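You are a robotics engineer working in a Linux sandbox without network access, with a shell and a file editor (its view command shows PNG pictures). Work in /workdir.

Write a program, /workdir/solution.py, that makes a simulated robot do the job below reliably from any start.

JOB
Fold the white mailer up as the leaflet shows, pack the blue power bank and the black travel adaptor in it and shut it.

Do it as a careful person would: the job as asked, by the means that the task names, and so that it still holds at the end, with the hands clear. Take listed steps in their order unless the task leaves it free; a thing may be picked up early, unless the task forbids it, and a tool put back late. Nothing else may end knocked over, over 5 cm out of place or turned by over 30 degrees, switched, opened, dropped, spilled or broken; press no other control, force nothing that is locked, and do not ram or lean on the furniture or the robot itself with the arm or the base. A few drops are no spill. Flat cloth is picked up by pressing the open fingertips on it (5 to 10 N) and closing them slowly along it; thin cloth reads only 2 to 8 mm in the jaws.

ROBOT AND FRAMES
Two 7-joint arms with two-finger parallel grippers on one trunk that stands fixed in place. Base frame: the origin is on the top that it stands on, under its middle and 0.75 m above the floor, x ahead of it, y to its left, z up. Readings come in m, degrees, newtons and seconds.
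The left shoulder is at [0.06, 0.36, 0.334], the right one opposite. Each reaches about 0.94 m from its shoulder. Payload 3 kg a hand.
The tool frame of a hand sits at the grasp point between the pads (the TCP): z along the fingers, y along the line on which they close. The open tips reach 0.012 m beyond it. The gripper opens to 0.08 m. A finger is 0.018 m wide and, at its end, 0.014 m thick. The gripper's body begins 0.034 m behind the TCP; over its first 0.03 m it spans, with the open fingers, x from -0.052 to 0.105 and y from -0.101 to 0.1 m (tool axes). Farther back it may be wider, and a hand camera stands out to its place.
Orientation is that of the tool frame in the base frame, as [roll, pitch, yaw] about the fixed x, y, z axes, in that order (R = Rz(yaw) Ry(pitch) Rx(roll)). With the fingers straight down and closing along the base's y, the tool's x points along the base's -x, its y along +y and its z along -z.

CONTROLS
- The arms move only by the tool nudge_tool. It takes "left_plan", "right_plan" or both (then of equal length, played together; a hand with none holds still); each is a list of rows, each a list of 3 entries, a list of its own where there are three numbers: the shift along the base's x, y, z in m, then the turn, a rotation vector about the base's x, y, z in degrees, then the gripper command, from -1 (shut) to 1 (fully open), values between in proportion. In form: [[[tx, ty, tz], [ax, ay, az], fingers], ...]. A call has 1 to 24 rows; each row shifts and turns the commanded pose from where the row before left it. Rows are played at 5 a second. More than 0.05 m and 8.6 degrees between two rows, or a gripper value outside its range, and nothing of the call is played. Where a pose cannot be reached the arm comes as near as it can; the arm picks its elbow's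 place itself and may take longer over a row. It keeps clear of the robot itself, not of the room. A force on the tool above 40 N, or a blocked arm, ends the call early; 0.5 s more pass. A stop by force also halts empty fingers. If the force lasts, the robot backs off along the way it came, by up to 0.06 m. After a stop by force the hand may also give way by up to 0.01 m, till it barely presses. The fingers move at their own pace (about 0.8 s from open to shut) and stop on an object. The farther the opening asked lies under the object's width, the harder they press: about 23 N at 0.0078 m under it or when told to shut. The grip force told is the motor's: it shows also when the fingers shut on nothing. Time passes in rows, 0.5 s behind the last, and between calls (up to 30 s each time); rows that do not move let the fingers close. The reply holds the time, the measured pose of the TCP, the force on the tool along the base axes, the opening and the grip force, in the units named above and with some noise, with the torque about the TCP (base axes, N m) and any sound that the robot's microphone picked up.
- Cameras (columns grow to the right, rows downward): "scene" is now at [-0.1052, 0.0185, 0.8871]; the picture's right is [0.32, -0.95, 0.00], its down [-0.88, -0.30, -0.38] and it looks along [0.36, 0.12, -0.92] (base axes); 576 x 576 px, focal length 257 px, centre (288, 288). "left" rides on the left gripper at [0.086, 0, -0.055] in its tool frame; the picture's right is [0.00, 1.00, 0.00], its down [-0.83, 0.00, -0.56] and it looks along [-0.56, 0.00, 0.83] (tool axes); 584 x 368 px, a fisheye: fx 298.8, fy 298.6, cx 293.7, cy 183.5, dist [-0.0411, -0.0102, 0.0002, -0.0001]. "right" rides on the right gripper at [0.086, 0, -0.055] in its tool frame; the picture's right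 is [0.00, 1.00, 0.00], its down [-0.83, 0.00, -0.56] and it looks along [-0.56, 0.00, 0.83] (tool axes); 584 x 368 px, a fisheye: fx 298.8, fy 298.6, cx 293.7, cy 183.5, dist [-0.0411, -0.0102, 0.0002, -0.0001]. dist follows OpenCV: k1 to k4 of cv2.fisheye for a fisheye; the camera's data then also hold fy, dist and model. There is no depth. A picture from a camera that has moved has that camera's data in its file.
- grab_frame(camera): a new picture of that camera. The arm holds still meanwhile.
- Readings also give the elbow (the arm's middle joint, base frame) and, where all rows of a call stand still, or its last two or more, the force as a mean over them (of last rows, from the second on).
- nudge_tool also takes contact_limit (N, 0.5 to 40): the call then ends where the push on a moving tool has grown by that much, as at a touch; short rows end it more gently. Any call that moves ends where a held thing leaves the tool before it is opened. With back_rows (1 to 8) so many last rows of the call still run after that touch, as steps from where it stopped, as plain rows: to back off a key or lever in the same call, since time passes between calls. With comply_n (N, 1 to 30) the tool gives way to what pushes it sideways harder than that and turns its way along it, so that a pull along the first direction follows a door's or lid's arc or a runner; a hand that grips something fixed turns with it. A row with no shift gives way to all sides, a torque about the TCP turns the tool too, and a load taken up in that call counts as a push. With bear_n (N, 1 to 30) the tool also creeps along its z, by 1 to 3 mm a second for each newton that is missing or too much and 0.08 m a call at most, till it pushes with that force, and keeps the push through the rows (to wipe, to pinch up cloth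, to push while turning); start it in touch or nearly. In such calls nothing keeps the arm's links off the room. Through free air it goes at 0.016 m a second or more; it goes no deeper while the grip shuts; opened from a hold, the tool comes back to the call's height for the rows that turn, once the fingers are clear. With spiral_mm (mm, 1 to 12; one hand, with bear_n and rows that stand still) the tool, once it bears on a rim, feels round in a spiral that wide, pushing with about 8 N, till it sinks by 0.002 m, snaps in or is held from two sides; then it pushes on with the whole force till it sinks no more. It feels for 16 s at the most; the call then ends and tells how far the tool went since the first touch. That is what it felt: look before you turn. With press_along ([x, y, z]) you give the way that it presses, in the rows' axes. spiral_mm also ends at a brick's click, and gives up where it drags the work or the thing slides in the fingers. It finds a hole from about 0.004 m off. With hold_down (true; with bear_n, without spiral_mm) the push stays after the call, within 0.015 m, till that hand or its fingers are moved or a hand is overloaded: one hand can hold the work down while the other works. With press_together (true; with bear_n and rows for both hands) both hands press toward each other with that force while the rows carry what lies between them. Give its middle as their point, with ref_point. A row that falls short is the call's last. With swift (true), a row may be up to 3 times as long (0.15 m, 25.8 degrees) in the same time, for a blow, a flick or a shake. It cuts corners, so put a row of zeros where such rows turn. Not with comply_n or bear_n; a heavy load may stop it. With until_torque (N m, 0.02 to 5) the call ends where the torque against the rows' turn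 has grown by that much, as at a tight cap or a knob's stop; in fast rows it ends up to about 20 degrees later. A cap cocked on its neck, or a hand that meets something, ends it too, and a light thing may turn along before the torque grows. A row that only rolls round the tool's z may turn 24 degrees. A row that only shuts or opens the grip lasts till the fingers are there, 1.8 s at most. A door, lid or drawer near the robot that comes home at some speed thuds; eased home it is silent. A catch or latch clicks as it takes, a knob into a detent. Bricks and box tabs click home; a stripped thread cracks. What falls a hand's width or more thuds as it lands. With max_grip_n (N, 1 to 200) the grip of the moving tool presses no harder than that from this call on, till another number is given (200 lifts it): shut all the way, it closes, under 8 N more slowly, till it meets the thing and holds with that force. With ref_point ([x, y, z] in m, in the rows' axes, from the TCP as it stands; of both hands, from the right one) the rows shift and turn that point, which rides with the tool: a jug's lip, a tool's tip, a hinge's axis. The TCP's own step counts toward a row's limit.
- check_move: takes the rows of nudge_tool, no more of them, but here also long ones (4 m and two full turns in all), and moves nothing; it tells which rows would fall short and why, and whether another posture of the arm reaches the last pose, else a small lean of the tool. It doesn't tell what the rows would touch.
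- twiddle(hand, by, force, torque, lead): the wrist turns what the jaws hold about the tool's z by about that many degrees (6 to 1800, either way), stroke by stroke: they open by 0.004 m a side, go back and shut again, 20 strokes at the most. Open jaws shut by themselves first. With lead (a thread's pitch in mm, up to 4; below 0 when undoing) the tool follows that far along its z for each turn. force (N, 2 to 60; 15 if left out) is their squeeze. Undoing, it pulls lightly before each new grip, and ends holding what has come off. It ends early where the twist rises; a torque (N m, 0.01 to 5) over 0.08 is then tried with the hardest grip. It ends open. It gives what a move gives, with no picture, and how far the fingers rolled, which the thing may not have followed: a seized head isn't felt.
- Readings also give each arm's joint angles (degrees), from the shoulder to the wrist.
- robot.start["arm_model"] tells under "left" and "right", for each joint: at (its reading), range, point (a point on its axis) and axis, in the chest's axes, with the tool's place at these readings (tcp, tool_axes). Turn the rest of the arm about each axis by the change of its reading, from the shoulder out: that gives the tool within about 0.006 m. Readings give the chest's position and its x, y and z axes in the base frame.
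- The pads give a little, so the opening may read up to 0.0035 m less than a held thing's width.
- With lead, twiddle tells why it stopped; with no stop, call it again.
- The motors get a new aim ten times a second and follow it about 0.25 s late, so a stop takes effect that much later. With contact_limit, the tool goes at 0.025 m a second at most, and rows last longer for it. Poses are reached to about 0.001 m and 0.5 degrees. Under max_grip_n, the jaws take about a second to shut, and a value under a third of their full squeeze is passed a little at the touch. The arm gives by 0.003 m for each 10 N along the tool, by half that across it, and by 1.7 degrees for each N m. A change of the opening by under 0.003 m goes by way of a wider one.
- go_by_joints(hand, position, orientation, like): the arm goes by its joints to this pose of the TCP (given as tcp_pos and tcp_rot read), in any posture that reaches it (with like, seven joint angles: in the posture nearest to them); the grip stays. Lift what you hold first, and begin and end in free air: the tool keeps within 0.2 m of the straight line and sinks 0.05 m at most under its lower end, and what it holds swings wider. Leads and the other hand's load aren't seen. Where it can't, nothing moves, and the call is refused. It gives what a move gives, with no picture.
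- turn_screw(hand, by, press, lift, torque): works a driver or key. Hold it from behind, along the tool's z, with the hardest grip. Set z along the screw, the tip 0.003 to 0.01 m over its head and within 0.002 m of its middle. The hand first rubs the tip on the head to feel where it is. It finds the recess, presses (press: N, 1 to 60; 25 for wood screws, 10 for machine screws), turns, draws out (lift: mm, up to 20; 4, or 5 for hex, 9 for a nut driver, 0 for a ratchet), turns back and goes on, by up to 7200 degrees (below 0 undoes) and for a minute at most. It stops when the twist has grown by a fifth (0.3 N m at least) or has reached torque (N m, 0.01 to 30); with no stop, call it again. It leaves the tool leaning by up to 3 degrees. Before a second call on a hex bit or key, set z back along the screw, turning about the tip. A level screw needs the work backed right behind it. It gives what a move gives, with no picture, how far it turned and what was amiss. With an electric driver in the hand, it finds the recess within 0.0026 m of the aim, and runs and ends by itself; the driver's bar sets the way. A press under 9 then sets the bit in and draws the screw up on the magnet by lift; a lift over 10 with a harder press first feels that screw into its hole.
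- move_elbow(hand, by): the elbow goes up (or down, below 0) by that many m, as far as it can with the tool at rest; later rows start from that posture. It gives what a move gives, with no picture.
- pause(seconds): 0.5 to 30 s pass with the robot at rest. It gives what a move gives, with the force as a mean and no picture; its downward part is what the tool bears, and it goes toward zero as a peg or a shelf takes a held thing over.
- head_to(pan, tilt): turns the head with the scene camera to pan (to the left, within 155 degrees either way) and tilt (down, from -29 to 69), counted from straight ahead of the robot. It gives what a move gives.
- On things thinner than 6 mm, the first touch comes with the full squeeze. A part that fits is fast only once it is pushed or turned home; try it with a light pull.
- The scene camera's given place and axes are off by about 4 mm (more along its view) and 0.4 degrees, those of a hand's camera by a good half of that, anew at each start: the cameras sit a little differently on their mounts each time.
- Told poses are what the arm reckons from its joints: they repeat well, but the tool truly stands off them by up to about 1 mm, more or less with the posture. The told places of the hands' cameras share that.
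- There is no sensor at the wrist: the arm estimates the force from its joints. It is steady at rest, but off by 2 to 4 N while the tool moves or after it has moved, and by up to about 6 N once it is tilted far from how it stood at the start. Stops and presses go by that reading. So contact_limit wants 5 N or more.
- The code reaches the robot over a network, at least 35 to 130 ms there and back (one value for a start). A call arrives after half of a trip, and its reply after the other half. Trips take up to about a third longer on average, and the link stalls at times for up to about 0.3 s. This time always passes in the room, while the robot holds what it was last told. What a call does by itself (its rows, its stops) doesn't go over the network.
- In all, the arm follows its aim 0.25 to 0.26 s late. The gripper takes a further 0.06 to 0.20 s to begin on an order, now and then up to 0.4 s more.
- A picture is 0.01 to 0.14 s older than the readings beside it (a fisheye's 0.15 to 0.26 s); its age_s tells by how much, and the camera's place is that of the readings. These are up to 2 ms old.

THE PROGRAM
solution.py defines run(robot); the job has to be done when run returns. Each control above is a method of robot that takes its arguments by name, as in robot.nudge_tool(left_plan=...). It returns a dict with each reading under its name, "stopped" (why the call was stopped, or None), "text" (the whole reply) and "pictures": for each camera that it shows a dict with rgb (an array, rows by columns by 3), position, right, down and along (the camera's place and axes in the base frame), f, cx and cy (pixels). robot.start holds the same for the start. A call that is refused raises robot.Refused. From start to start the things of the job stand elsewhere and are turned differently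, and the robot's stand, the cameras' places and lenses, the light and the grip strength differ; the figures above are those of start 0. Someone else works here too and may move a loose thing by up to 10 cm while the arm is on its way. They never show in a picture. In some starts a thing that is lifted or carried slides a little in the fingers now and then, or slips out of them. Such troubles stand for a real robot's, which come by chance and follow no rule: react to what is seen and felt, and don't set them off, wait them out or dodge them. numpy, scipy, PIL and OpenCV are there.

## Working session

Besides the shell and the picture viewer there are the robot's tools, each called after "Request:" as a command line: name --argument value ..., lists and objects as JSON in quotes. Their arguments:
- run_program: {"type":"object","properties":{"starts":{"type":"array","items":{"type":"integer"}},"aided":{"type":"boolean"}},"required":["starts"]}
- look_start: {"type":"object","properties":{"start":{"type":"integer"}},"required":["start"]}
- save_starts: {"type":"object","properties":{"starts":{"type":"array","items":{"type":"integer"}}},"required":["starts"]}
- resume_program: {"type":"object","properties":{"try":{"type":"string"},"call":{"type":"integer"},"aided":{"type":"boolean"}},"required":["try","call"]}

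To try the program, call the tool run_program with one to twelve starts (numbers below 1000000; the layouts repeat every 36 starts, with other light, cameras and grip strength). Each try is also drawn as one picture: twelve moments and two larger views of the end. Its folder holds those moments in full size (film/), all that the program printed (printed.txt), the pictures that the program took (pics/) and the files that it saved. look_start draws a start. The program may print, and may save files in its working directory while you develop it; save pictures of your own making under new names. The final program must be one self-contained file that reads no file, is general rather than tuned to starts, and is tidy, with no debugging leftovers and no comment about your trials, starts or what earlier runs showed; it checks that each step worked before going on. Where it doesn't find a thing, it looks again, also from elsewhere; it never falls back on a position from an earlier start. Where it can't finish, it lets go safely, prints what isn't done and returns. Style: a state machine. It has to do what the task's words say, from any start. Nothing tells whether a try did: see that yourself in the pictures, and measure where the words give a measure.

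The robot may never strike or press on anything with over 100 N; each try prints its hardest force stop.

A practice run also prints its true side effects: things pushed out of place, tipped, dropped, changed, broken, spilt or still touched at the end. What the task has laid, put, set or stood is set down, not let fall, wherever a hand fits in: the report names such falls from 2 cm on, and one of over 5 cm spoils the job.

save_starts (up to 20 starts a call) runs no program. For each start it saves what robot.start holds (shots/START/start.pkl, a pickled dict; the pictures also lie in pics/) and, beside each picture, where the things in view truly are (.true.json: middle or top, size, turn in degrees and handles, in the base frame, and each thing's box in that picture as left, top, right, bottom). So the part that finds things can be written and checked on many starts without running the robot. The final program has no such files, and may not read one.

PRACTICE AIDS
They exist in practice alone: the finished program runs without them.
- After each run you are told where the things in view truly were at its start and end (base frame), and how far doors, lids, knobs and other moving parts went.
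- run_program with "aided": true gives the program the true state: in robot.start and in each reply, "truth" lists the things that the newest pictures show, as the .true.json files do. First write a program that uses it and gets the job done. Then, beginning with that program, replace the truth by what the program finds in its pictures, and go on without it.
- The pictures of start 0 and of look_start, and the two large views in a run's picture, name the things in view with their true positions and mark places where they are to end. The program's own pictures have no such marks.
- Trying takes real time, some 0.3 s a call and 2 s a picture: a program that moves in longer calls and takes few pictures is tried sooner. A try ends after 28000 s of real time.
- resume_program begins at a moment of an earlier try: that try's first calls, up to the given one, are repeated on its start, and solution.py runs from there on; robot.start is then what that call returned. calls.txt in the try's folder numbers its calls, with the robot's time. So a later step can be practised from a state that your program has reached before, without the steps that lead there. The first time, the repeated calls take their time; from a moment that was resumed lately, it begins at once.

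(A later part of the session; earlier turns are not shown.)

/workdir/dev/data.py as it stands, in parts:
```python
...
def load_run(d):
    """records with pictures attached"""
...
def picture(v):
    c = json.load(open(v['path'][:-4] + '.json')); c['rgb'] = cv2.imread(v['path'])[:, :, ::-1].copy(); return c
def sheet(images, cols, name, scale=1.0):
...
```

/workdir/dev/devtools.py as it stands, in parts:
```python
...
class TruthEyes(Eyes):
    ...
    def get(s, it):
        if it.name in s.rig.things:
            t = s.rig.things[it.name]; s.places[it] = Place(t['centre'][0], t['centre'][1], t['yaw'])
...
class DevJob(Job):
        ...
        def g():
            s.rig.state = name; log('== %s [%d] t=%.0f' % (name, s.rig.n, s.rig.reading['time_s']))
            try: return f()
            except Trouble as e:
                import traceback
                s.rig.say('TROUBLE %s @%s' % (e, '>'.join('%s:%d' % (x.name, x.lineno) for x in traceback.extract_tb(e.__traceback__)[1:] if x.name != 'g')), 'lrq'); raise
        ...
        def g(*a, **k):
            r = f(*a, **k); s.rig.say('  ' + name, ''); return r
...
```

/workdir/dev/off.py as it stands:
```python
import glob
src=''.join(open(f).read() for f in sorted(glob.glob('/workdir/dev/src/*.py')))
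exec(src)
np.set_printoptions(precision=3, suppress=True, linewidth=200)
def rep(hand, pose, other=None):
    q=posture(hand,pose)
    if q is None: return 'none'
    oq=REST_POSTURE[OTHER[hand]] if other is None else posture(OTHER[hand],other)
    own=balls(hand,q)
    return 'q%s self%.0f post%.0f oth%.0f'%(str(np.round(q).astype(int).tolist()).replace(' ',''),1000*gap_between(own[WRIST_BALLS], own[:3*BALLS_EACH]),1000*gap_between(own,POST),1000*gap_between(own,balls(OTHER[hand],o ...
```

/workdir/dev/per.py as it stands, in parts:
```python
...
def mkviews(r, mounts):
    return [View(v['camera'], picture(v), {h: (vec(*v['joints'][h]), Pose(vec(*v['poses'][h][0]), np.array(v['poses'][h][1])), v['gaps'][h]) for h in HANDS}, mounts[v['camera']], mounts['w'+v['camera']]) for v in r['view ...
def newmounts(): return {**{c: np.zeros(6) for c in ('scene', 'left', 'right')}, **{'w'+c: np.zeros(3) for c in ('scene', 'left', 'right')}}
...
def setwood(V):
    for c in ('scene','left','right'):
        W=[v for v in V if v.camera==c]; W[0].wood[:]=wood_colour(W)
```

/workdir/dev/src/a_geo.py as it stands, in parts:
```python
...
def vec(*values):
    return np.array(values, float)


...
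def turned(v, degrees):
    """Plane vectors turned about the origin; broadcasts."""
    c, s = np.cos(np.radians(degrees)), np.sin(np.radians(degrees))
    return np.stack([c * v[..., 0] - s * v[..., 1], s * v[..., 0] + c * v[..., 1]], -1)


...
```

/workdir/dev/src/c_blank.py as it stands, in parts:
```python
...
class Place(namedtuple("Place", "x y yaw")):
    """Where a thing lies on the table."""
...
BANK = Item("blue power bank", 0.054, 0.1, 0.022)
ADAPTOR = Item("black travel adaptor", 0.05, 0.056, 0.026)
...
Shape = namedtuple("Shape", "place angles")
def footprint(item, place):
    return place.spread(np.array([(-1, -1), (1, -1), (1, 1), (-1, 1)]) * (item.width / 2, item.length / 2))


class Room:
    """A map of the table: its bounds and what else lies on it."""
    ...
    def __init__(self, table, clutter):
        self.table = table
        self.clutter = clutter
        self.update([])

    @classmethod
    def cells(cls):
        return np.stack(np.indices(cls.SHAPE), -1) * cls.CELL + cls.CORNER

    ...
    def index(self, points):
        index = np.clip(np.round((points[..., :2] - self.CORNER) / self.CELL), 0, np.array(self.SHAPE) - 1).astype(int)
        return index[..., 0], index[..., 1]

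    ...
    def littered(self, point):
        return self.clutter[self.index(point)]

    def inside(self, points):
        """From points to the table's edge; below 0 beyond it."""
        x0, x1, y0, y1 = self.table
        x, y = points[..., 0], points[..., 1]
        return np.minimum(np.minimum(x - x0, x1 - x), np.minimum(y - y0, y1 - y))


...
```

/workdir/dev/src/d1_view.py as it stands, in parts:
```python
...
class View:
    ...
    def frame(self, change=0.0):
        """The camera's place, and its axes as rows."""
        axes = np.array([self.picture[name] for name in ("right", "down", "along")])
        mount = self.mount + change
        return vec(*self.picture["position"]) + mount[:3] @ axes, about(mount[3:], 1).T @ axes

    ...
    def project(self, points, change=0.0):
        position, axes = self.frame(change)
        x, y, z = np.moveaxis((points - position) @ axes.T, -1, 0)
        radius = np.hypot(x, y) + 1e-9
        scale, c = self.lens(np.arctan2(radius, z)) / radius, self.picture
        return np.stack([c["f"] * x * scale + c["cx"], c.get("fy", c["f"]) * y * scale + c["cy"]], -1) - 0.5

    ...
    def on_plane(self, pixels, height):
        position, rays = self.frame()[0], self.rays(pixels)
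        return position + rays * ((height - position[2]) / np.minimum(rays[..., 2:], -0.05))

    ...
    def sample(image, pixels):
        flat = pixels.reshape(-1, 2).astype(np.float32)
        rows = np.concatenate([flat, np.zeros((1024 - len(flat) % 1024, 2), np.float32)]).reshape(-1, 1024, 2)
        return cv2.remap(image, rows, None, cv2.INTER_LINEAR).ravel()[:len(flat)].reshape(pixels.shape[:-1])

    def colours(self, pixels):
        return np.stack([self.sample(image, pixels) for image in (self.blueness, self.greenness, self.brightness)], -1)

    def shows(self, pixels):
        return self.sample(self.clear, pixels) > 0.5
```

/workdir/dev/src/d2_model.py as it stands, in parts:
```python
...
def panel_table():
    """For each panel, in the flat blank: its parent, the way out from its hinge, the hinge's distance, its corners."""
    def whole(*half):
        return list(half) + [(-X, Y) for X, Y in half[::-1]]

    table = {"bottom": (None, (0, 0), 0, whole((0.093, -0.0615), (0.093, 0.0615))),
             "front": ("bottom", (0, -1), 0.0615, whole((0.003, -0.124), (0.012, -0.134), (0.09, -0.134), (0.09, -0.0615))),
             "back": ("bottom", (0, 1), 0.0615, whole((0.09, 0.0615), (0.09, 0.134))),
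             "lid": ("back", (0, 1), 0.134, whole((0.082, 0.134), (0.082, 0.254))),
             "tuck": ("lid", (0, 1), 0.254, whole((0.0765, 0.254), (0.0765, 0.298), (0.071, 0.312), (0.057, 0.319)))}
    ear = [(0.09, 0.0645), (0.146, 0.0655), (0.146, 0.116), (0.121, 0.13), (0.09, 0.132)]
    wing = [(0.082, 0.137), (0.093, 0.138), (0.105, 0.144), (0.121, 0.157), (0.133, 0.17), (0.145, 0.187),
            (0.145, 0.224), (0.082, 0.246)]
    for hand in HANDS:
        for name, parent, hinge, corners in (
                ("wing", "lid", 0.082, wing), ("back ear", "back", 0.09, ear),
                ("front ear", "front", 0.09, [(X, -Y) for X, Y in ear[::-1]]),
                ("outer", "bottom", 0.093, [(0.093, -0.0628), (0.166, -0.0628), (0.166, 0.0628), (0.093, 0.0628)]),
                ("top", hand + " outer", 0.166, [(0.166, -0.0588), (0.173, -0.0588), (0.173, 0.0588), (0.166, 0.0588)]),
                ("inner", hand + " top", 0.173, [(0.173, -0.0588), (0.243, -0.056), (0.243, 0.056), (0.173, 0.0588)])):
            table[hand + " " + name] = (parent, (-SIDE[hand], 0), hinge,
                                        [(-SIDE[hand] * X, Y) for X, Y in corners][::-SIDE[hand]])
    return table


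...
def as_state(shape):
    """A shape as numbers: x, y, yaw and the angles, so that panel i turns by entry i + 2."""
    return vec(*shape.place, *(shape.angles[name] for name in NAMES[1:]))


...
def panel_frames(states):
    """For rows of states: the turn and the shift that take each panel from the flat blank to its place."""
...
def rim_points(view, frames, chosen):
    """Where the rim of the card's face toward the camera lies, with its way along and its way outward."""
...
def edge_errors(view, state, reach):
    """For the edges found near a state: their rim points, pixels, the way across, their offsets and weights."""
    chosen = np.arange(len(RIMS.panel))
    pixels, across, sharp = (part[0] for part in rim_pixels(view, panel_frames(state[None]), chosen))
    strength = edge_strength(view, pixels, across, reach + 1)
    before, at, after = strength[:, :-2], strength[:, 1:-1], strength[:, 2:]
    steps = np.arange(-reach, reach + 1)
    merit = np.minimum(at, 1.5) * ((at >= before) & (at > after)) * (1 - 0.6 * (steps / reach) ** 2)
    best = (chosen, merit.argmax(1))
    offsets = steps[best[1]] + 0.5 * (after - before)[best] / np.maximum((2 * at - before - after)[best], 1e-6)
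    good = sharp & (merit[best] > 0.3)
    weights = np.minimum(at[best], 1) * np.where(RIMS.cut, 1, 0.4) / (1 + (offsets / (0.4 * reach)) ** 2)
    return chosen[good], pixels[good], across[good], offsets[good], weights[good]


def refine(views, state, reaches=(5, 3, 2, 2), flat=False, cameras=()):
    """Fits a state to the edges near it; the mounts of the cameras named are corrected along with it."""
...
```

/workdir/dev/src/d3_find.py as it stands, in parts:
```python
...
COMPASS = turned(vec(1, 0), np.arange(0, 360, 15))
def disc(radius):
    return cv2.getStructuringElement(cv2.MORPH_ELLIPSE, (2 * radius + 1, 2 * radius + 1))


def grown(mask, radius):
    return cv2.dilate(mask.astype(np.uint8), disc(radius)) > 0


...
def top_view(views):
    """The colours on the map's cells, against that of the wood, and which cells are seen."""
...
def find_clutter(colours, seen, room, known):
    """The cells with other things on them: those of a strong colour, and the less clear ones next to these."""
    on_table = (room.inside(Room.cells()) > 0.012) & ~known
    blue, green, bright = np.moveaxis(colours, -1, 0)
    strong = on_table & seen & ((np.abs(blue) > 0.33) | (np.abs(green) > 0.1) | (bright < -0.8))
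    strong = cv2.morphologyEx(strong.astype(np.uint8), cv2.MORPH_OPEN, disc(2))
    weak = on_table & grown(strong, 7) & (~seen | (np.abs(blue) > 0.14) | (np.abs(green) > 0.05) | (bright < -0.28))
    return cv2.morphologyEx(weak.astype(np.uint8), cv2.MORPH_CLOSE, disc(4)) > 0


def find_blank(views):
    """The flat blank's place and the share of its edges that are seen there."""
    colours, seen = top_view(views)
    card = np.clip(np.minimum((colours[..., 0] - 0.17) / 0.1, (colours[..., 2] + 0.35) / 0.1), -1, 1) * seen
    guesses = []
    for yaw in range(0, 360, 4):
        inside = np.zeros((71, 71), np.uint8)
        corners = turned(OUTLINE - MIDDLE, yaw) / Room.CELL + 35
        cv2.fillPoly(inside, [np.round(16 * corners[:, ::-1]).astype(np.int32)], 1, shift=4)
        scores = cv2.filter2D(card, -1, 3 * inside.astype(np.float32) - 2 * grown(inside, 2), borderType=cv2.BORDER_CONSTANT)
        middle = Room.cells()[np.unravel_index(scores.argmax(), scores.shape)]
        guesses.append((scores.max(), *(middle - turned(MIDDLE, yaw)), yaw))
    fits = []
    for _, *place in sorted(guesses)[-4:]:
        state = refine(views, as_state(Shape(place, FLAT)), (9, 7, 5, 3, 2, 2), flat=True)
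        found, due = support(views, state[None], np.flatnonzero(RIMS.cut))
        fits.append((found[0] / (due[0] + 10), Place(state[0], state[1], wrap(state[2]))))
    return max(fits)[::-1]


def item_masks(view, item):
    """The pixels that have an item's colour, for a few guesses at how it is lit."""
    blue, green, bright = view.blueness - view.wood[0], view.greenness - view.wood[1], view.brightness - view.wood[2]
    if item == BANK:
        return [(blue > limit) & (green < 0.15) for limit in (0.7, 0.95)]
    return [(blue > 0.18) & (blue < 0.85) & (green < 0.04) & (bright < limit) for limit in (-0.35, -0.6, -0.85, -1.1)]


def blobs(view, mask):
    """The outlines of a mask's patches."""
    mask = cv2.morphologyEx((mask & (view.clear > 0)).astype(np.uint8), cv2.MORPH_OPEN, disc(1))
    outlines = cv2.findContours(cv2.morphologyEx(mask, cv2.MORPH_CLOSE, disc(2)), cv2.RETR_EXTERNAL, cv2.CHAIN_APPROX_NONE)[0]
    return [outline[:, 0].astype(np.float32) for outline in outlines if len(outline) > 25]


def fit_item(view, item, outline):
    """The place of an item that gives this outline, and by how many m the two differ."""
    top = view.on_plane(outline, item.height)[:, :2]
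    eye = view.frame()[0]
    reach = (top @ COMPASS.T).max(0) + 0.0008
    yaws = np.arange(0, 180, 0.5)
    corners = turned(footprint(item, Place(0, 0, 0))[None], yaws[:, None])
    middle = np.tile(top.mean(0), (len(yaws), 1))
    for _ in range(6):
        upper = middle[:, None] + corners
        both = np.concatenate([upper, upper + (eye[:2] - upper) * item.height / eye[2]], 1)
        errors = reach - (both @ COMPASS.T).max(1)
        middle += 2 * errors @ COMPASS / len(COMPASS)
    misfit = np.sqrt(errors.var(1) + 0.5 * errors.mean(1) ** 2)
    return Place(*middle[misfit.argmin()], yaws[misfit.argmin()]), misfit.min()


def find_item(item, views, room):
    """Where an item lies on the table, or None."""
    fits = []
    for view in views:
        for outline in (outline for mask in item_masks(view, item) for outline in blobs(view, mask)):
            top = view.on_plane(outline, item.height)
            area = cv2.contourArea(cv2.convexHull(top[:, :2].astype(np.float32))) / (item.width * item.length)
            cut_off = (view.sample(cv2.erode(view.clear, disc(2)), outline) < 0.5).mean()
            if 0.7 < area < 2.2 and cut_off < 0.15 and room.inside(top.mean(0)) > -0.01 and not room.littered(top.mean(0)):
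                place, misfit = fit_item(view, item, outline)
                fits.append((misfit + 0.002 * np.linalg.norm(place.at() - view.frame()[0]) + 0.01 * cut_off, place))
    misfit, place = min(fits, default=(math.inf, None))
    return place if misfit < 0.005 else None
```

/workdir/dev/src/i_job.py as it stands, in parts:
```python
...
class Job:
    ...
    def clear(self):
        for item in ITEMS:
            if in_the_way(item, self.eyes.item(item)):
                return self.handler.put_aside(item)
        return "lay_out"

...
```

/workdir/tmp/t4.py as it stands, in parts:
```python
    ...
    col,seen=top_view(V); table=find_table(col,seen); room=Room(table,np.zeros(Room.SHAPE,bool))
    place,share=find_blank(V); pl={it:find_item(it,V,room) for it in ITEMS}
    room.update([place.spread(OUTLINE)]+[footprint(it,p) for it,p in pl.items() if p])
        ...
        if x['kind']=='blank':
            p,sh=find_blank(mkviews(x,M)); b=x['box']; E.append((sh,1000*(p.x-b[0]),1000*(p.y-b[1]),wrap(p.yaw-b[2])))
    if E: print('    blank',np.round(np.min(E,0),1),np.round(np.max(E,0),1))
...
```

View /workdir/tmp/a.png

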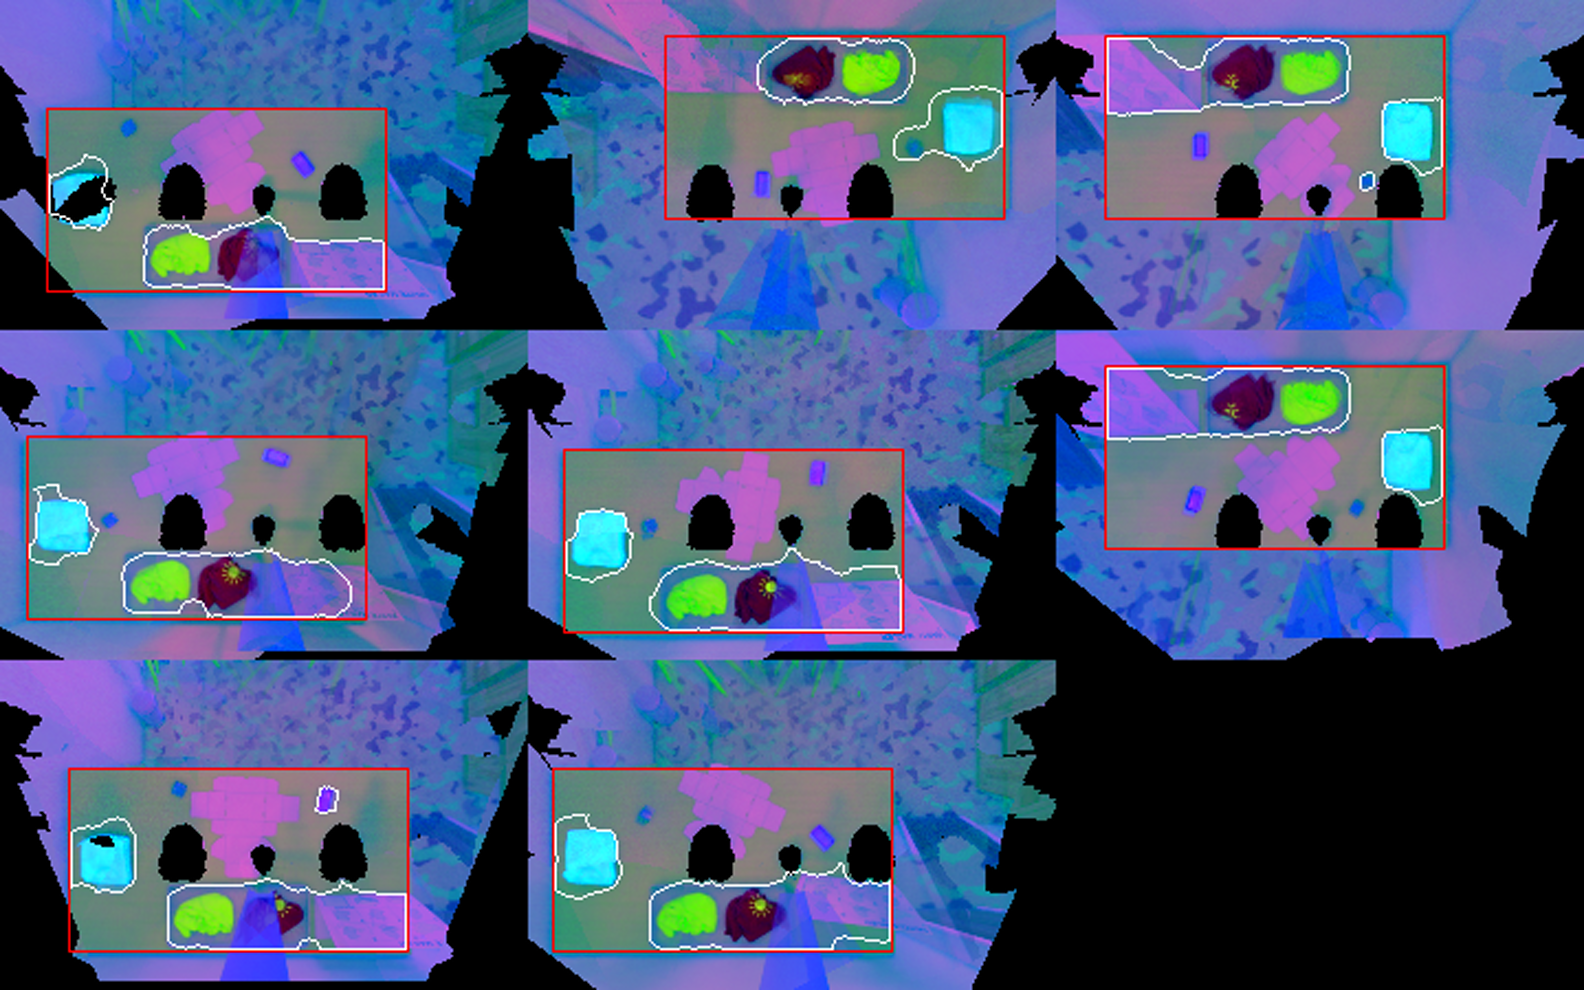

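```bash
cd /workdir; cat > tmp/t5.py <<'E'
exec(open('/workdir/dev/per.py').read())
ims=[]
for st,it in ((1,ADAPTOR),(3,ADAPTOR),(24,ADAPTOR),(29,ADAPTOR),(26,BANK)):
    R=load_run('runs/067_start%d'%st); r=R[0]; M=newmounts()
    V=mkviews(r,M); setwood(V); t=r['things'][it.name]
    if st==3: V=V+mkviews(R[1],M)
    for v in V:
        c=v.project(vec(*t['centre']))
        if not v.shows(c[None])[0]: continue
        col=v.colours(c[None])[0]-v.wood
        res=[]
        for m in item_masks(v,it):
            for o in blobs(v,m):
                if cv2.pointPolygonTest(cv2.convexHull(o),tuple(map(float,c)),False)>0:
                    top=v.on_plane(o,it.height); res.append('%.1f/%.1f/%.2f'%(cv2.contourArea(cv2.convexHull(top[:, :2].astype(np.float32))) / (it.width * it.length),1000*fit_item(v,it,o)[1],(v.sample(cv2.erode(v.clear, disc(2)), o) < 0.5).mean()))
        print(st,v.camera,col.round(2),res)
        c=np.clip(c,60,np.array(v.size)-60).astype(int); im=v.picture['rgb']*(0.6+0.4*v.clear[...,None])
        ims.append(im[c[1]-60:c[1]+60,c[0]-60:c[0]+60])
sheet(ims,8,'a',1.6)
E
python3 tmp/t5.py
```

```text
1 right [ 0.38 -0.05 -0.8 ] ['0.9/7.6/0.00', '0.8/8.1/0.00']
1 right [ 0.32 -0.03 -1.22] ['0.8/7.3/0.00', '0.8/7.3/0.00', '0.8/7.3/0.00', '0.8/7.5/0.00']
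3 scene [ 0.53 -0.07 -1.1 ] ['0.7/6.3/0.00', '0.7/6.9/0.00', '0.5/9.0/0.00']
3 scene [ 0.54 -0.07 -1.04] ['0.7/6.3/0.00', '0.7/7.7/0.00', '0.5/9.6/0.00']
3 scene [ 0.5  -0.07 -1.06] ['0.7/6.3/0.00', '0.6/8.0/0.00', '0.5/9.6/0.00']
3 right [ 0.46 -0.09 -0.83] ['1.0/5.4/0.00', '0.8/7.5/0.00', '0.6/10.4/0.00']
3 left [ 0.52 -0.09 -0.95] ['0.9/1.4/0.00', '0.9/1.5/0.00', '0.9/2.1/0.00']
24 scene [ 0.56 -0.1  -1.05] ['0.9/4.7/0.00', '0.8/4.9/0.00', '0.6/7.2/0.00', '0.3/13.9/0.00']
24 scene [ 0.46 -0.09 -1.03] ['0.8/4.9/0.00', '0.8/5.1/0.00', '0.6/8.2/0.00']
24 scene [ 0.51 -0.11 -1.01] ['0.8/5.2/0.00', '0.8/5.3/0.00', '0.6/8.0/0.00']
24 right [ 0.51 -0.08 -0.86] ['0.9/5.9/0.00', '0.8/6.6/0.00', '0.5/10.4/0.00']
29 left [ 0.43 -0.09 -0.05] ['0.5/9.9/0.00', '0.4/10.9/0.00']
29 left [ 0.47 -0.04 -1.15] ['1.1/5.4/0.00', '1.1/5.4/0.00', '1.1/5.4/0.00', '1.0/6.1/0.00']
26 scene [ 1.27 -0.18 -0.02] ['0.9/5.2/0.00', '0.8/7.3/0.00']
26 scene [ 1.27 -0.19 -0.01] ['0.9/4.9/0.00', '0.8/6.2/0.00']
26 right [ 0.9  -0.2   0.23] ['0.8/5.8/0.25', '0.5/13.8/0.15']
26 scene [ 1.25 -0.18 -0.01] ['0.9/4.4/0.00', '0.8/6.2/0.00']
26 left [ 1.7  -0.11 -0.09] ['1.3/4.8/0.00', '1.2/6.9/0.00']
26 right [ 1.37 -0.18 -0.  ] ['0.9/4.5/0.27', '0.8/6.4/0.27']
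```

View /workdir/tmp/a.png

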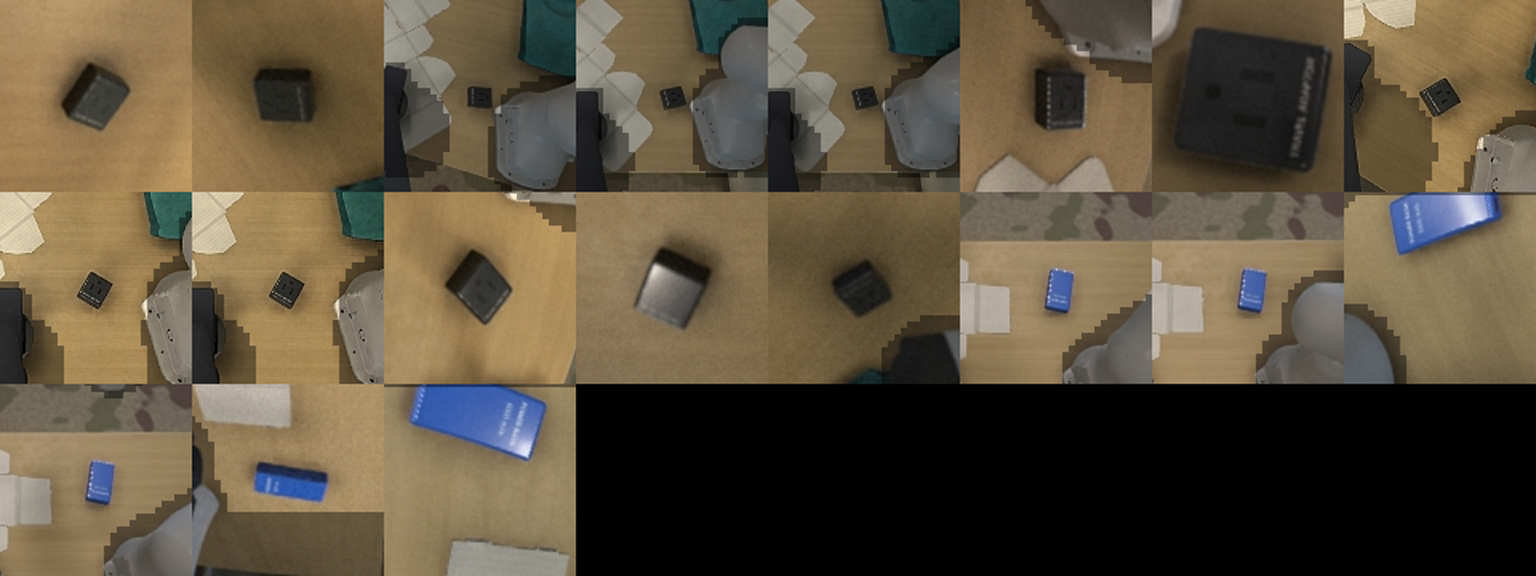

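```bash
cd /workdir; python3 - <<'E'
p='/workdir/dev/src/d3_find.py'; s=open(p).read()
a=s.index('def fit_item'); s=s[:a]+'''def fit_item(view, item, outline):
    """The place of an item that gives this outline, by how many m the two differ, and how many m a pixel spans."""
    top, eye = view.on_plane(outline, item.height), view.frame()[0]
    distance = np.linalg.norm(top.mean(0) - eye)
    pixel = distance / view.picture["f"] * math.sqrt(distance / eye[2])
    reach = (top[:, :2] @ COMPASS.T).max(0) + 1.5 * pixel
    yaws = np.arange(0, 180, 0.5)
    corners = turned(footprint(item, Place(0, 0, 0))[None], yaws[:, None])
    middle = np.tile(top.mean(0)[:2], (len(yaws), 1))
    for _ in range(6):
        upper = middle[:, None] + corners
        both = np.concatenate([upper, upper + (eye[:2] - upper) * item.height / eye[2]], 1)
        errors = reach - (both @ COMPASS.T).max(1)
        middle += 2 * errors @ COMPASS / len(COMPASS)
    misfit = np.sqrt(errors.var(1) + 0.3 * errors.mean(1) ** 2)
    return Place(*middle[misfit.argmin()], yaws[misfit.argmin()]), misfit.min(), pixel


def find_item(item, views, room):
    """Where an item lies on the table, or None."""
    fits = []
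    for view in views:
        inner = cv2.erode(view.clear, disc(2))
        for outline in (outline for mask in item_masks(view, item) for outline in blobs(view, mask)):
            top = view.on_plane(outline, item.height)
            area = cv2.contourArea(cv2.convexHull(top[:, :2].astype(np.float32))) / (item.width * item.length)
            cut_off = (view.sample(inner, outline) < 0.5).mean()
            if 0.55 < area < 2.2 and cut_off < 0.15 and room.inside(top.mean(0)) > -0.01 and not room.littered(top.mean(0)):
                place, misfit, pixel = fit_item(view, item, outline)
                if misfit < 0.0022 + 0.6 * pixel:
                    fits.append((misfit + pixel + 0.01 * cut_off, place))
    return min(fits, default=(0, None))[1]
'''
s=s.replace('''def find_blank(views):
    """The flat blank's place and the share of its edges that are seen there."""
    colours, seen = top_view(views)
''','''def find_blank(views, room):
    """The flat blank's place and the share of its edges that are seen there."""
    colours, seen = top_view(views)
    seen &= (room.inside(Room.cells()) > -0.06) & ~room.clutter
''')
s=s.replace('''    strong = on_table & seen & ((np.abs(blue) > 0.33) | (np.abs(green) > 0.1) | (bright < -0.8))
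    strong = cv2.morphologyEx(strong.astype(np.uint8), cv2.MORPH_OPEN, disc(2))''','''    strong = on_table & seen & ((np.abs(blue) > 0.27) | (np.abs(green) > 0.1) | (bright < -0.8))
    strong = cv2.morphologyEx(strong.astype(np.uint8), cv2.MORPH_OPEN, disc(4))''')
open(p,'w').write(s)
p='/workdir/dev/src/c_blank.py'; s=open(p).read()
s=s.replace('''        self.clutter = clutter
''','''        self.clutter = clutter
        self.amid_clutter = cv2.erode(clutter.astype(np.uint8), np.ones((7, 7), np.uint8))
''').replace("return self.clutter[self.index(point)]","return self.amid_clutter[self.index(point)]")
open(p,'w').write(s)
E
sed -i 's/find_blank(V)/find_blank(V,room)/; s/find_blank(mkviews(x,M))/find_blank(mkviews(x,M),room)/; s/pl={it:find_item/refine(V,as_state(Shape(place,FLAT)),(6,4,3,2,2),flat=True,cameras=("scene","left","right")); place,share=find_blank(V,room); pl={it:find_item/' tmp/t4.py; python3 tmp/t4.py
```

```text
0 [-0.435  0.405 -0.565  0.985] blank 0.98 [ 0.6  1.4 -0. ] 2.7s
    [[0.7, 3.7, -0.5], [1.1, -1.3, 2.0]]
    [[3.3, 2.6, -0.5], [-1.1, -1.5, 0.5]]
    blank [ 0.8  0.7 -0.4 -0.1] [0.9 2.6 2.7 0.3]
1 [-0.105  0.735 -0.975  0.575] blank 0.98 [ 0.8  1.5 -0.2] 1.8s
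    [[1.5, -2.7, -2.0], None]
    [[-3.0, 0.8, 0.0], [-0.7, 2.7, -0.5]]
    blank [ 0.8  0.7 -2.9 -0.4] [0.9 2.7 2.4 0.3]
3 [-0.105  0.735 -0.575  0.975] blank 0.98 [ 2.   2.5 -0. ] 1.8s
    [[2.3, -0.7, 2.5], [1.2, 6.2, -1.0]]
    [[-1.0, -0.0, 0.0], [-0.9, -0.0, 0.0], [-1.3, -0.0, 0.0], [-1.3, -0.1, 0.0], [-1.4, 0.0, 0.0]]
16 [-0.425  0.415 -0.475  1.075] blank 0.97 [ 0.4 -0.4  0.1] 1.7s
    [[1.4, 3.2, -1.0], [-2.1, 4.1, -1.0]]
    [[1.4, 1.4, 0.0], None]
    blank [ 0.8  0.2 -2.  -0.2] [0.9 2.9 1.9 0.2]
19 [-0.485  0.355 -0.515  1.035] blank 0.98 [ 0.3 -0.1 -0.1] 2.0s
    [[-1.7, 0.4, 0.5], [-1.4, -3.2, 1.0]]
    [[1.1, 1.9, -0.5], None]
    blank [ 0.8 -0.8 -0.7 -0.3] [ 0.9  0.8  1.5 -0.1]
24 [-0.105  0.735 -0.575  0.975] blank 0.97 [2.  1.3 0. ] 2.4s
    [[-0.5, 0.4, 0.5], [2.3, 3.5, -84.5]]
    [[-0.2, 0.4, -1.0], [0.6, 1.1, -0.5]]
    blank [ 0.8  1.9  0.  -0.1] [0.9 3.5 1.6 0.2]
26 [-0.435  0.405 -0.665  0.885] blank 0.98 [ 0.9  1.9 -0.2] 1.9s
    [[0.6, 3.0, 2.5], [1.2, -0.2, 0.5]]
    [[3.0, -0.9, 0.5], [-0.2, -2.4, 0.0], [-2.2, 0.5, -0.5], [-1.8, -0.8, -2.0]]
    blank [ 0.9  0.3  1.5 -0.2] [0.9 2.7 4.9 0. ]
29 [-0.435  0.405 -0.465  1.085] blank 0.98 [ 0.4 -0.3 -0.2] 1.8s
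    [[-0.5, -0.7, -0.5], [1.1, -1.2, 4.5]]
    [[-2.1, 1.2, 0.0], [0.6, -0.7, 0.0], None]
    blank [ 0.8  0.2 -0.5 -0.3] [0.9 2.5 2.8 0.2]
```

View /workdir/tmp/a.png

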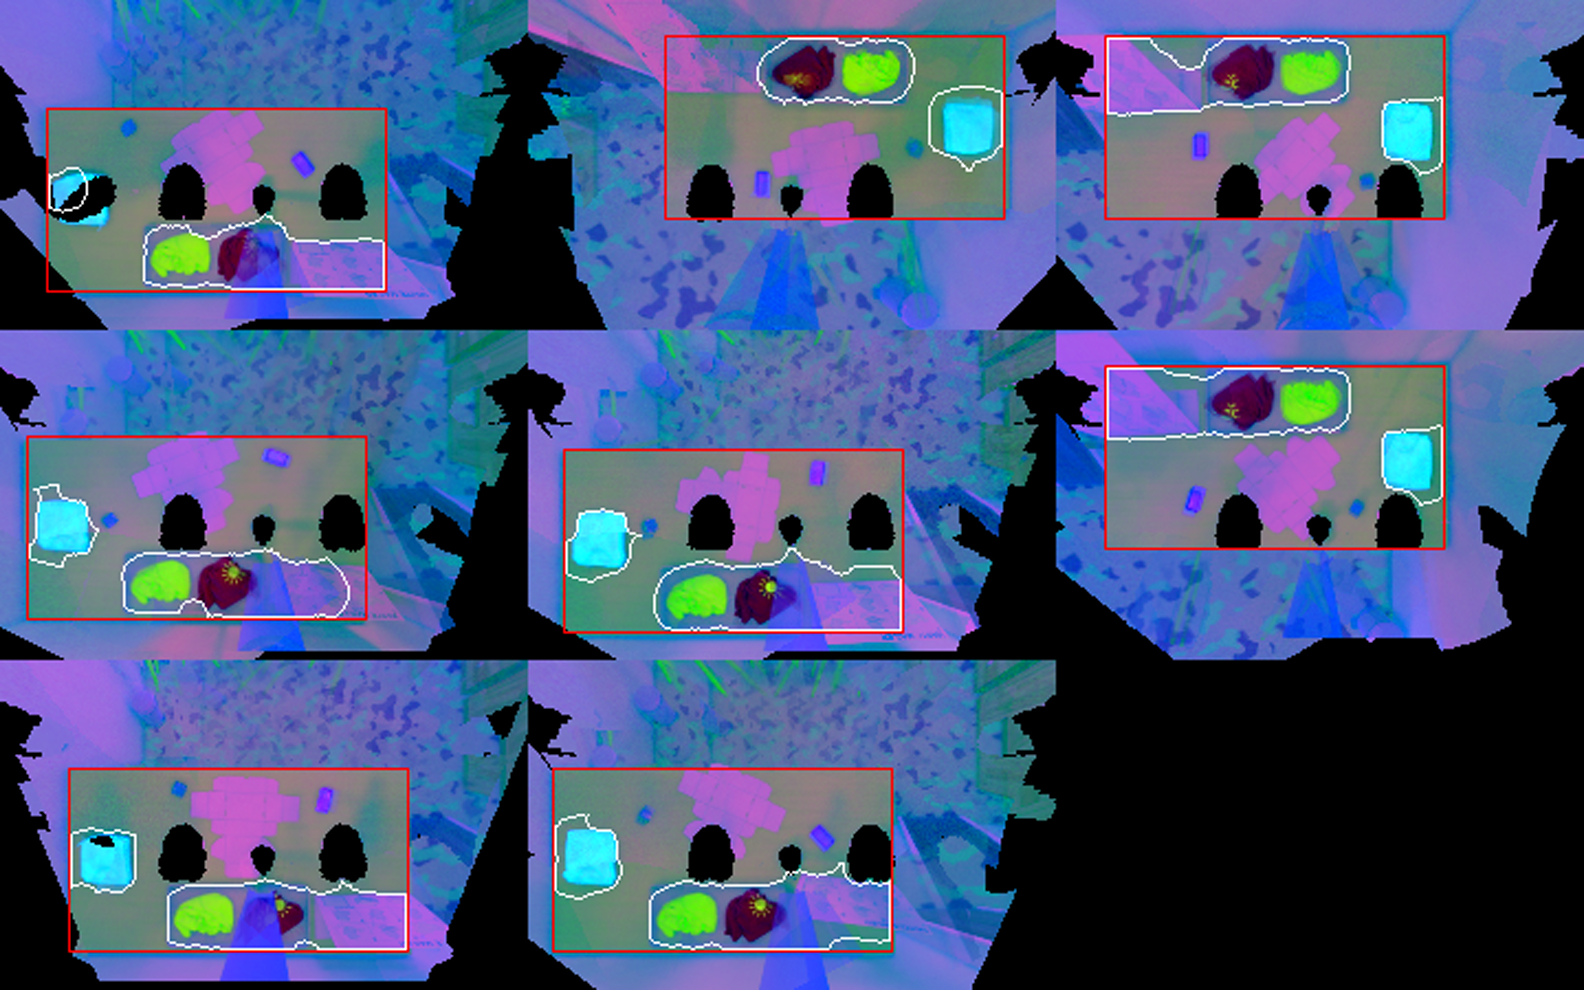

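```bash
cd /workdir; python3 - <<'E'
import json,glob,collections
c=collections.Counter()
for f in glob.glob('shots/*/pics/*.true.json'):
    d=json.load(open(f)); d=d['things'] if isinstance(d,dict) and 'things' in d else d
    for t in d:
        if t['name'] in('blue power bank','black travel adaptor'): c[(t['name'],tuple(t['size']),t.get('tilt'))]+=1
print(c)
E
cat > tmp/t6.py <<'E'
exec(open('/workdir/dev/per.py').read())
from scipy.sparse import lil_matrix
runs=[]
for st in (0,1,16,19,24,26,29):
    R=load_run('runs/067_start%d'%st); M=newmounts(); L=[]
    for r in R:
        if r['kind'] in('room','mounts'):
            V=mkviews(r,M); s=as_state(Shape(Place(*r['box']),FLAT)); L.append((V[3:] if r['kind']=='room' else V,s))
    refine(L[1][0],L[1][1],(9,6,4,3,2),flat=True,cameras=('scene','left','right'))
    runs.append((M,L))
# edge ids (mirror-symmetric)
key={}; eid=[]
for p,pt,o,c in zip(*RIMS):
    n=NAMES[p].replace('left ','').replace('right ',''); sx=-1 if pt[0]<0 else 1
    k=(n,round(o[0]*sx,2)+0.0,round(o[1],2)+0.0,bool(c)); eid.append(key.setdefault(k,len(key)))
eid=np.array(eid); ne=len(key); mu=vec(0.001,0.001,0.001,0.1,0.1,0.1); cams=('scene','left','right')
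tot=np.zeros(ne)
for it in range(4):
    n=ne+6+len(runs)*24; N=np.zeros((n,n)); g=np.zeros(n); res=[]
    for k,(M,L) in enumerate(runs):
        b=ne+6+k*24
        for j,(V,s) in enumerate(L):
            for v in V:
                ch,px,ac,off,w=edge_errors(v,s,3); P,al,out,_=(x[0] for x in rim_points(v,panel_frames(s[None]),ch))
                J=np.zeros((len(ch),n)); J[np.arange(len(ch)),eid[ch]]=((v.project(P+0.001*out)-px)*ac).sum(-1)
                J[:,ne+(v.camera!='scene')]=RIMS.cut[ch]
                c=cams.index(v.camera)
                for a in range(6): J[:,b+6*c+a]=((v.project(P,np.diag(mu)[a])-px)*ac).sum(-1)
                fr=panel_frames(s+np.diag(np.r_[0.001,0.001,0.2,np.zeros(16)])[:3])
                J[:,b+18+3*j:b+21+3*j]=((v.project(rim_points(v,fr,ch)[0])-px)*ac).sum(-1).T
                N+=J.T*w@J; g+=J.T*w@off; res.append(np.c_[off,w])
        for c in range(3):
            i=np.arange(6)+b+6*c; N[i,i]+=0.5; g[i]-=0.5*M[cams[c]]/mu
        i=np.arange(6)+b+18; N[i,i]+=np.tile([30,30,10],2)
    N[np.arange(ne+6),np.arange(ne+6)]+=0.3
    x=np.linalg.solve(N,g); res=np.vstack(res)
    for k,(M,L) in enumerate(runs):
        for c in range(3): M[cams[c]]+=x[ne+6+k*24+6*c:][:6]*mu
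    RIMS.point[:]+=x[eid][:,None]*RIMS.outward*0.001; tot+=x[:ne]
    print(it,'rms',np.sqrt(np.average(res[:,0]**2,weights=res[:,1])).round(3),'bias',x[ne:ne+2])
for k,i in key.items(): print(k,'%.1f'%tot[i],'n=%.0f'%N[i,i]) if N[i,i]>8 else 0
for c in cams: A=np.array([M[c]/mu for M,_ in runs]); print(c,A.mean(0).round(1),A.std(0).round(1))
print(np.array([x[ne+6+k*24+18:][:6] for k in range(len(runs))]).mean(0))
E
python3 tmp/t6.py
```

```text
Counter({('blue power bank', (0.054, 0.1, 0.022), 0): 108, ('black travel adaptor', (0.05, 0.056, 0.026), 0): 108})
0 rms 0.708 bias [0.177 0.302]
1 rms 0.463 bias [0.124 0.235]
2 rms 0.431 bias [0.119 0.223]
3 rms 0.425 bias [0.118 0.222]
('front', np.float64(0.0), np.float64(-1.0), True) 0.7 n=96
('lid', np.float64(1.0), np.float64(0.0), False) 1.5 n=17
('tuck', np.float64(1.0), np.float64(0.0), True) 1.1 n=142
('tuck', np.float64(0.93), np.float64(0.37), True) 2.2 n=44
('tuck', np.float64(0.45), np.float64(0.89), True) 2.9 n=44
('tuck', np.float64(0.0), np.float64(1.0), True) 2.2 n=127
('wing', np.float64(0.33), np.float64(0.94), True) 1.9 n=299
('wing', np.float64(1.0), np.float64(0.0), True) 1.2 n=151
('wing', np.float64(0.82), np.float64(-0.58), True) 0.6 n=84
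('wing', np.float64(0.73), np.float64(-0.68), True) 0.7 n=86
('wing', np.float64(0.63), np.float64(-0.78), True) 0.7 n=90
('wing', np.float64(0.45), np.float64(-0.89), True) -0.2 n=47
('wing', np.float64(0.09), np.float64(-1.0), True) -1.5 n=21
('back ear', np.float64(0.06), np.float64(1.0), True) 0.7 n=96
('back ear', np.float64(0.49), np.float64(0.87), True) 1.3 n=140
('back ear', np.float64(1.0), np.float64(0.0), True) 1.5 n=198
('front ear', np.float64(1.0), np.float64(0.0), True) 1.5 n=107
('front ear', np.float64(0.49), np.float64(-0.87), True) 1.2 n=44
('front ear', np.float64(0.06), np.float64(-1.0), True) 0.7 n=40
('outer', np.float64(0.0), np.float64(1.0), True) 0.4 n=74
('outer', np.float64(0.0), np.float64(-1.0), True) 0.2 n=37
('top', np.float64(0.0), np.float64(1.0), True) 0.3 n=33
('top', np.float64(0.0), np.float64(-1.0), True) 0.2 n=18
('inner', np.float64(0.04), np.float64(1.0), True) 0.2 n=214
('inner', np.float64(1.0), np.float64(0.0), True) 1.9 n=215
('inner', np.float64(0.04), np.float64(-1.0), True) 0.0 n=115
scene [ 0.1 -0.4 -0.3  0.9  0.2 -0.2] [1.1 0.7 2.5 1.  2.3 0.7]
left [-0.3 -0.3 -1.7  0.1 -0.  -0.6] [0.9 1.3 2.3 0.7 1.6 0.8]
right [ 0.4 -0.   1.5 -0.2  0.8 -0.5] [1.7 1.  2.1 1.2 1.5 1.7]
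[-0.041 -0.021 -0.148  0.038  0.12   0.091]
```

```bash
cd /workdir; python3 - <<'E'
p='/workdir/dev/src/d2_model.py'; s=open(p).read()
s=s.replace("whole((0.003, -0.124), (0.012, -0.134), (0.09, -0.134), (0.09, -0.0615))","whole((0.003, -0.124), (0.012, -0.1347), (0.09, -0.1347), (0.09, -0.0615))")
s=s.replace("whole((0.0765, 0.254), (0.0765, 0.298), (0.071, 0.312), (0.057, 0.319))","whole((0.0776, 0.254), (0.0776, 0.3), (0.0725, 0.3142), (0.058, 0.3212))")
s=s.replace("ear = [(0.09, 0.0645), (0.146, 0.0655), (0.146, 0.116), (0.121, 0.13), (0.09, 0.132)]","ear = [(0.09, 0.0645), (0.1475, 0.0655), (0.1475, 0.1167), (0.1213, 0.1307), (0.09, 0.1327)]")
s=s.replace("""[(0.082, 0.137), (0.093, 0.138), (0.105, 0.144), (0.121, 0.157), (0.133, 0.17), (0.145, 0.187),
            (0.145, 0.224), (0.082, 0.246)]""","""[(0.082, 0.138), (0.093, 0.139), (0.1053, 0.1437), (0.1215, 0.1565), (0.1335, 0.1695), (0.1462, 0.1875),
            (0.1462, 0.2256), (0.082, 0.248)]""")
s=s.replace("[(0.093, -0.0628), (0.166, -0.0628), (0.166, 0.0628), (0.093, 0.0628)]","[(0.093, -0.063), (0.166, -0.063), (0.166, 0.063), (0.093, 0.063)]")
s=s.replace("[(0.166, -0.0588), (0.173, -0.0588), (0.173, 0.0588), (0.166, 0.0588)]","[(0.166, -0.059), (0.173, -0.059), (0.173, 0.059), (0.166, 0.059)]")
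s=s.replace("[(0.173, -0.0588), (0.243, -0.056), (0.243, 0.056), (0.173, 0.0588)]","[(0.173, -0.059), (0.245, -0.056), (0.245, 0.056), (0.173, 0.059)]")
s=s.replace("offsets = steps[best[1]] + 0.5 *","offsets = steps[best[1]] - 0.2 + 0.5 *")
open(p,'w').write(s)
p='/workdir/dev/src/d3_find.py'; s=open(p).read()
s=s.replace("return [(blue > 0.18) & (blue < 0.85) & (green < 0.04) & (bright < limit) for limit in (-0.35, -0.6, -0.85, -1.1)]","""return [(blue > 0.3 + 0.35 * limit) & (blue < 0.85) & (green < 0.05) & (bright < limit)
            for limit in (-0.35, -0.6, -0.85, -1.1)]""")
s=s.replace("strong = cv2.morphologyEx(strong.astype(np.uint8), cv2.MORPH_OPEN, disc(4))","strong = cv2.morphologyEx((strong | on_table & ~seen & grown(strong, 4)).astype(np.uint8), cv2.MORPH_OPEN, disc(4))")
open(p,'w').write(s)
E
python3 tmp/t4.py
```

```text
0 [-0.435  0.405 -0.565  0.985] blank 0.98 [-0.6  0.8 -0. ] 1.5s
    [[0.1, 0.6, -0.5], [0.5, -0.4, 1.5]]
    [[2.2, 1.0, -0.5], [-0.9, -0.1, 0.5]]
    blank [ 0.8 -0.5  0.9 -0.2] [0.9 0.4 1.9 0.2]
1 [-0.105  0.735 -0.975  0.575] blank 0.98 [ 0.1  1.4 -0.2] 1.9s
    [[-0.2, -0.6, -2.0], [400.1, 640.5, -15.5]]
    [[-2.1, 1.2, 0.0], [-0.2, 1.6, -0.5]]
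    blank [ 0.8 -0.5  0.6 -0.3] [0.9 0.7 1.7 0.2]
3 [-0.105  0.735 -0.575  0.975] blank 0.98 [ 0.7  0.9 -0.1] 2.4s
    [[0.4, 1.0, 2.5], [0.5, 0.4, -1.5]]
    [[0.5, 0.7, 0.0], [0.6, 0.7, 0.0], [0.2, 0.7, 0.0], [0.2, 0.6, 0.0], [0.1, 0.8, 0.0]]
16 [-0.425  0.415 -0.475  1.075] blank 0.98 [-0.3  0.2 -0.1] 1.7s
    [[0.3, 1.8, -1.0], [-0.9, 3.3, -1.5]]
    [[0.1, 0.6, 0.0], None]
    blank [ 0.8 -0.4 -1.1 -0.2] [0.9 0.6 0.8 0.1]
19 [-0.485  0.355 -0.515  1.035] blank 0.98 [-0.8 -1.  -0.1] 1.9s
    [[-1.3, -1.8, 0.5], [-1.8, -0.6, 1.0]]
    [[-0.7, 1.1, -0.5], None]
    blank [ 0.8 -1.2 -1.3 -0.3] [ 0.9 -0.6 -0.6 -0. ]
24 [-0.105  0.735 -0.575  0.975] blank 0.98 [1.  0.2 0.1] 2.4s
    [[0.8, -0.5, 0.5], [1.7, -1.7, 7.5]]
    [[0.4, -0.6, -1.0], [-0.5, 0.6, -0.5]]
    blank [ 0.8  1.  -0.  -0.1] [0.9 1.8 0.7 0.1]
26 [-0.435  0.405 -0.665  0.885] blank 0.98 [-0.1 -0.2 -0.2] 1.8s
    [[0.1, -1.8, 2.5], [0.3, 0.1, 0.5]]
    [[1.6, -0.9, 0.5], [0.3, -1.3, 0.0], [-0.7, 0.2, -0.5], [-0.2, -0.6, -2.0]]
    blank [ 0.9 -0.6 -0.9 -0.2] [ 0.9  0.5 -0.   0. ]
29 [-0.435  0.405 -0.465  1.085] blank 0.98 [ 0.1 -0.3 -0.2] 2.0s
    [[-0.1, -0.7, -0.5], [2.1, -2.1, 3.5]]
    [[-0.8, 0.6, 0.0], [-0.3, -0.9, 0.0], None]
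    blank [ 0.8 -0.1 -1.1 -0.1] [0.9 0.7 0.3 0.2]
```

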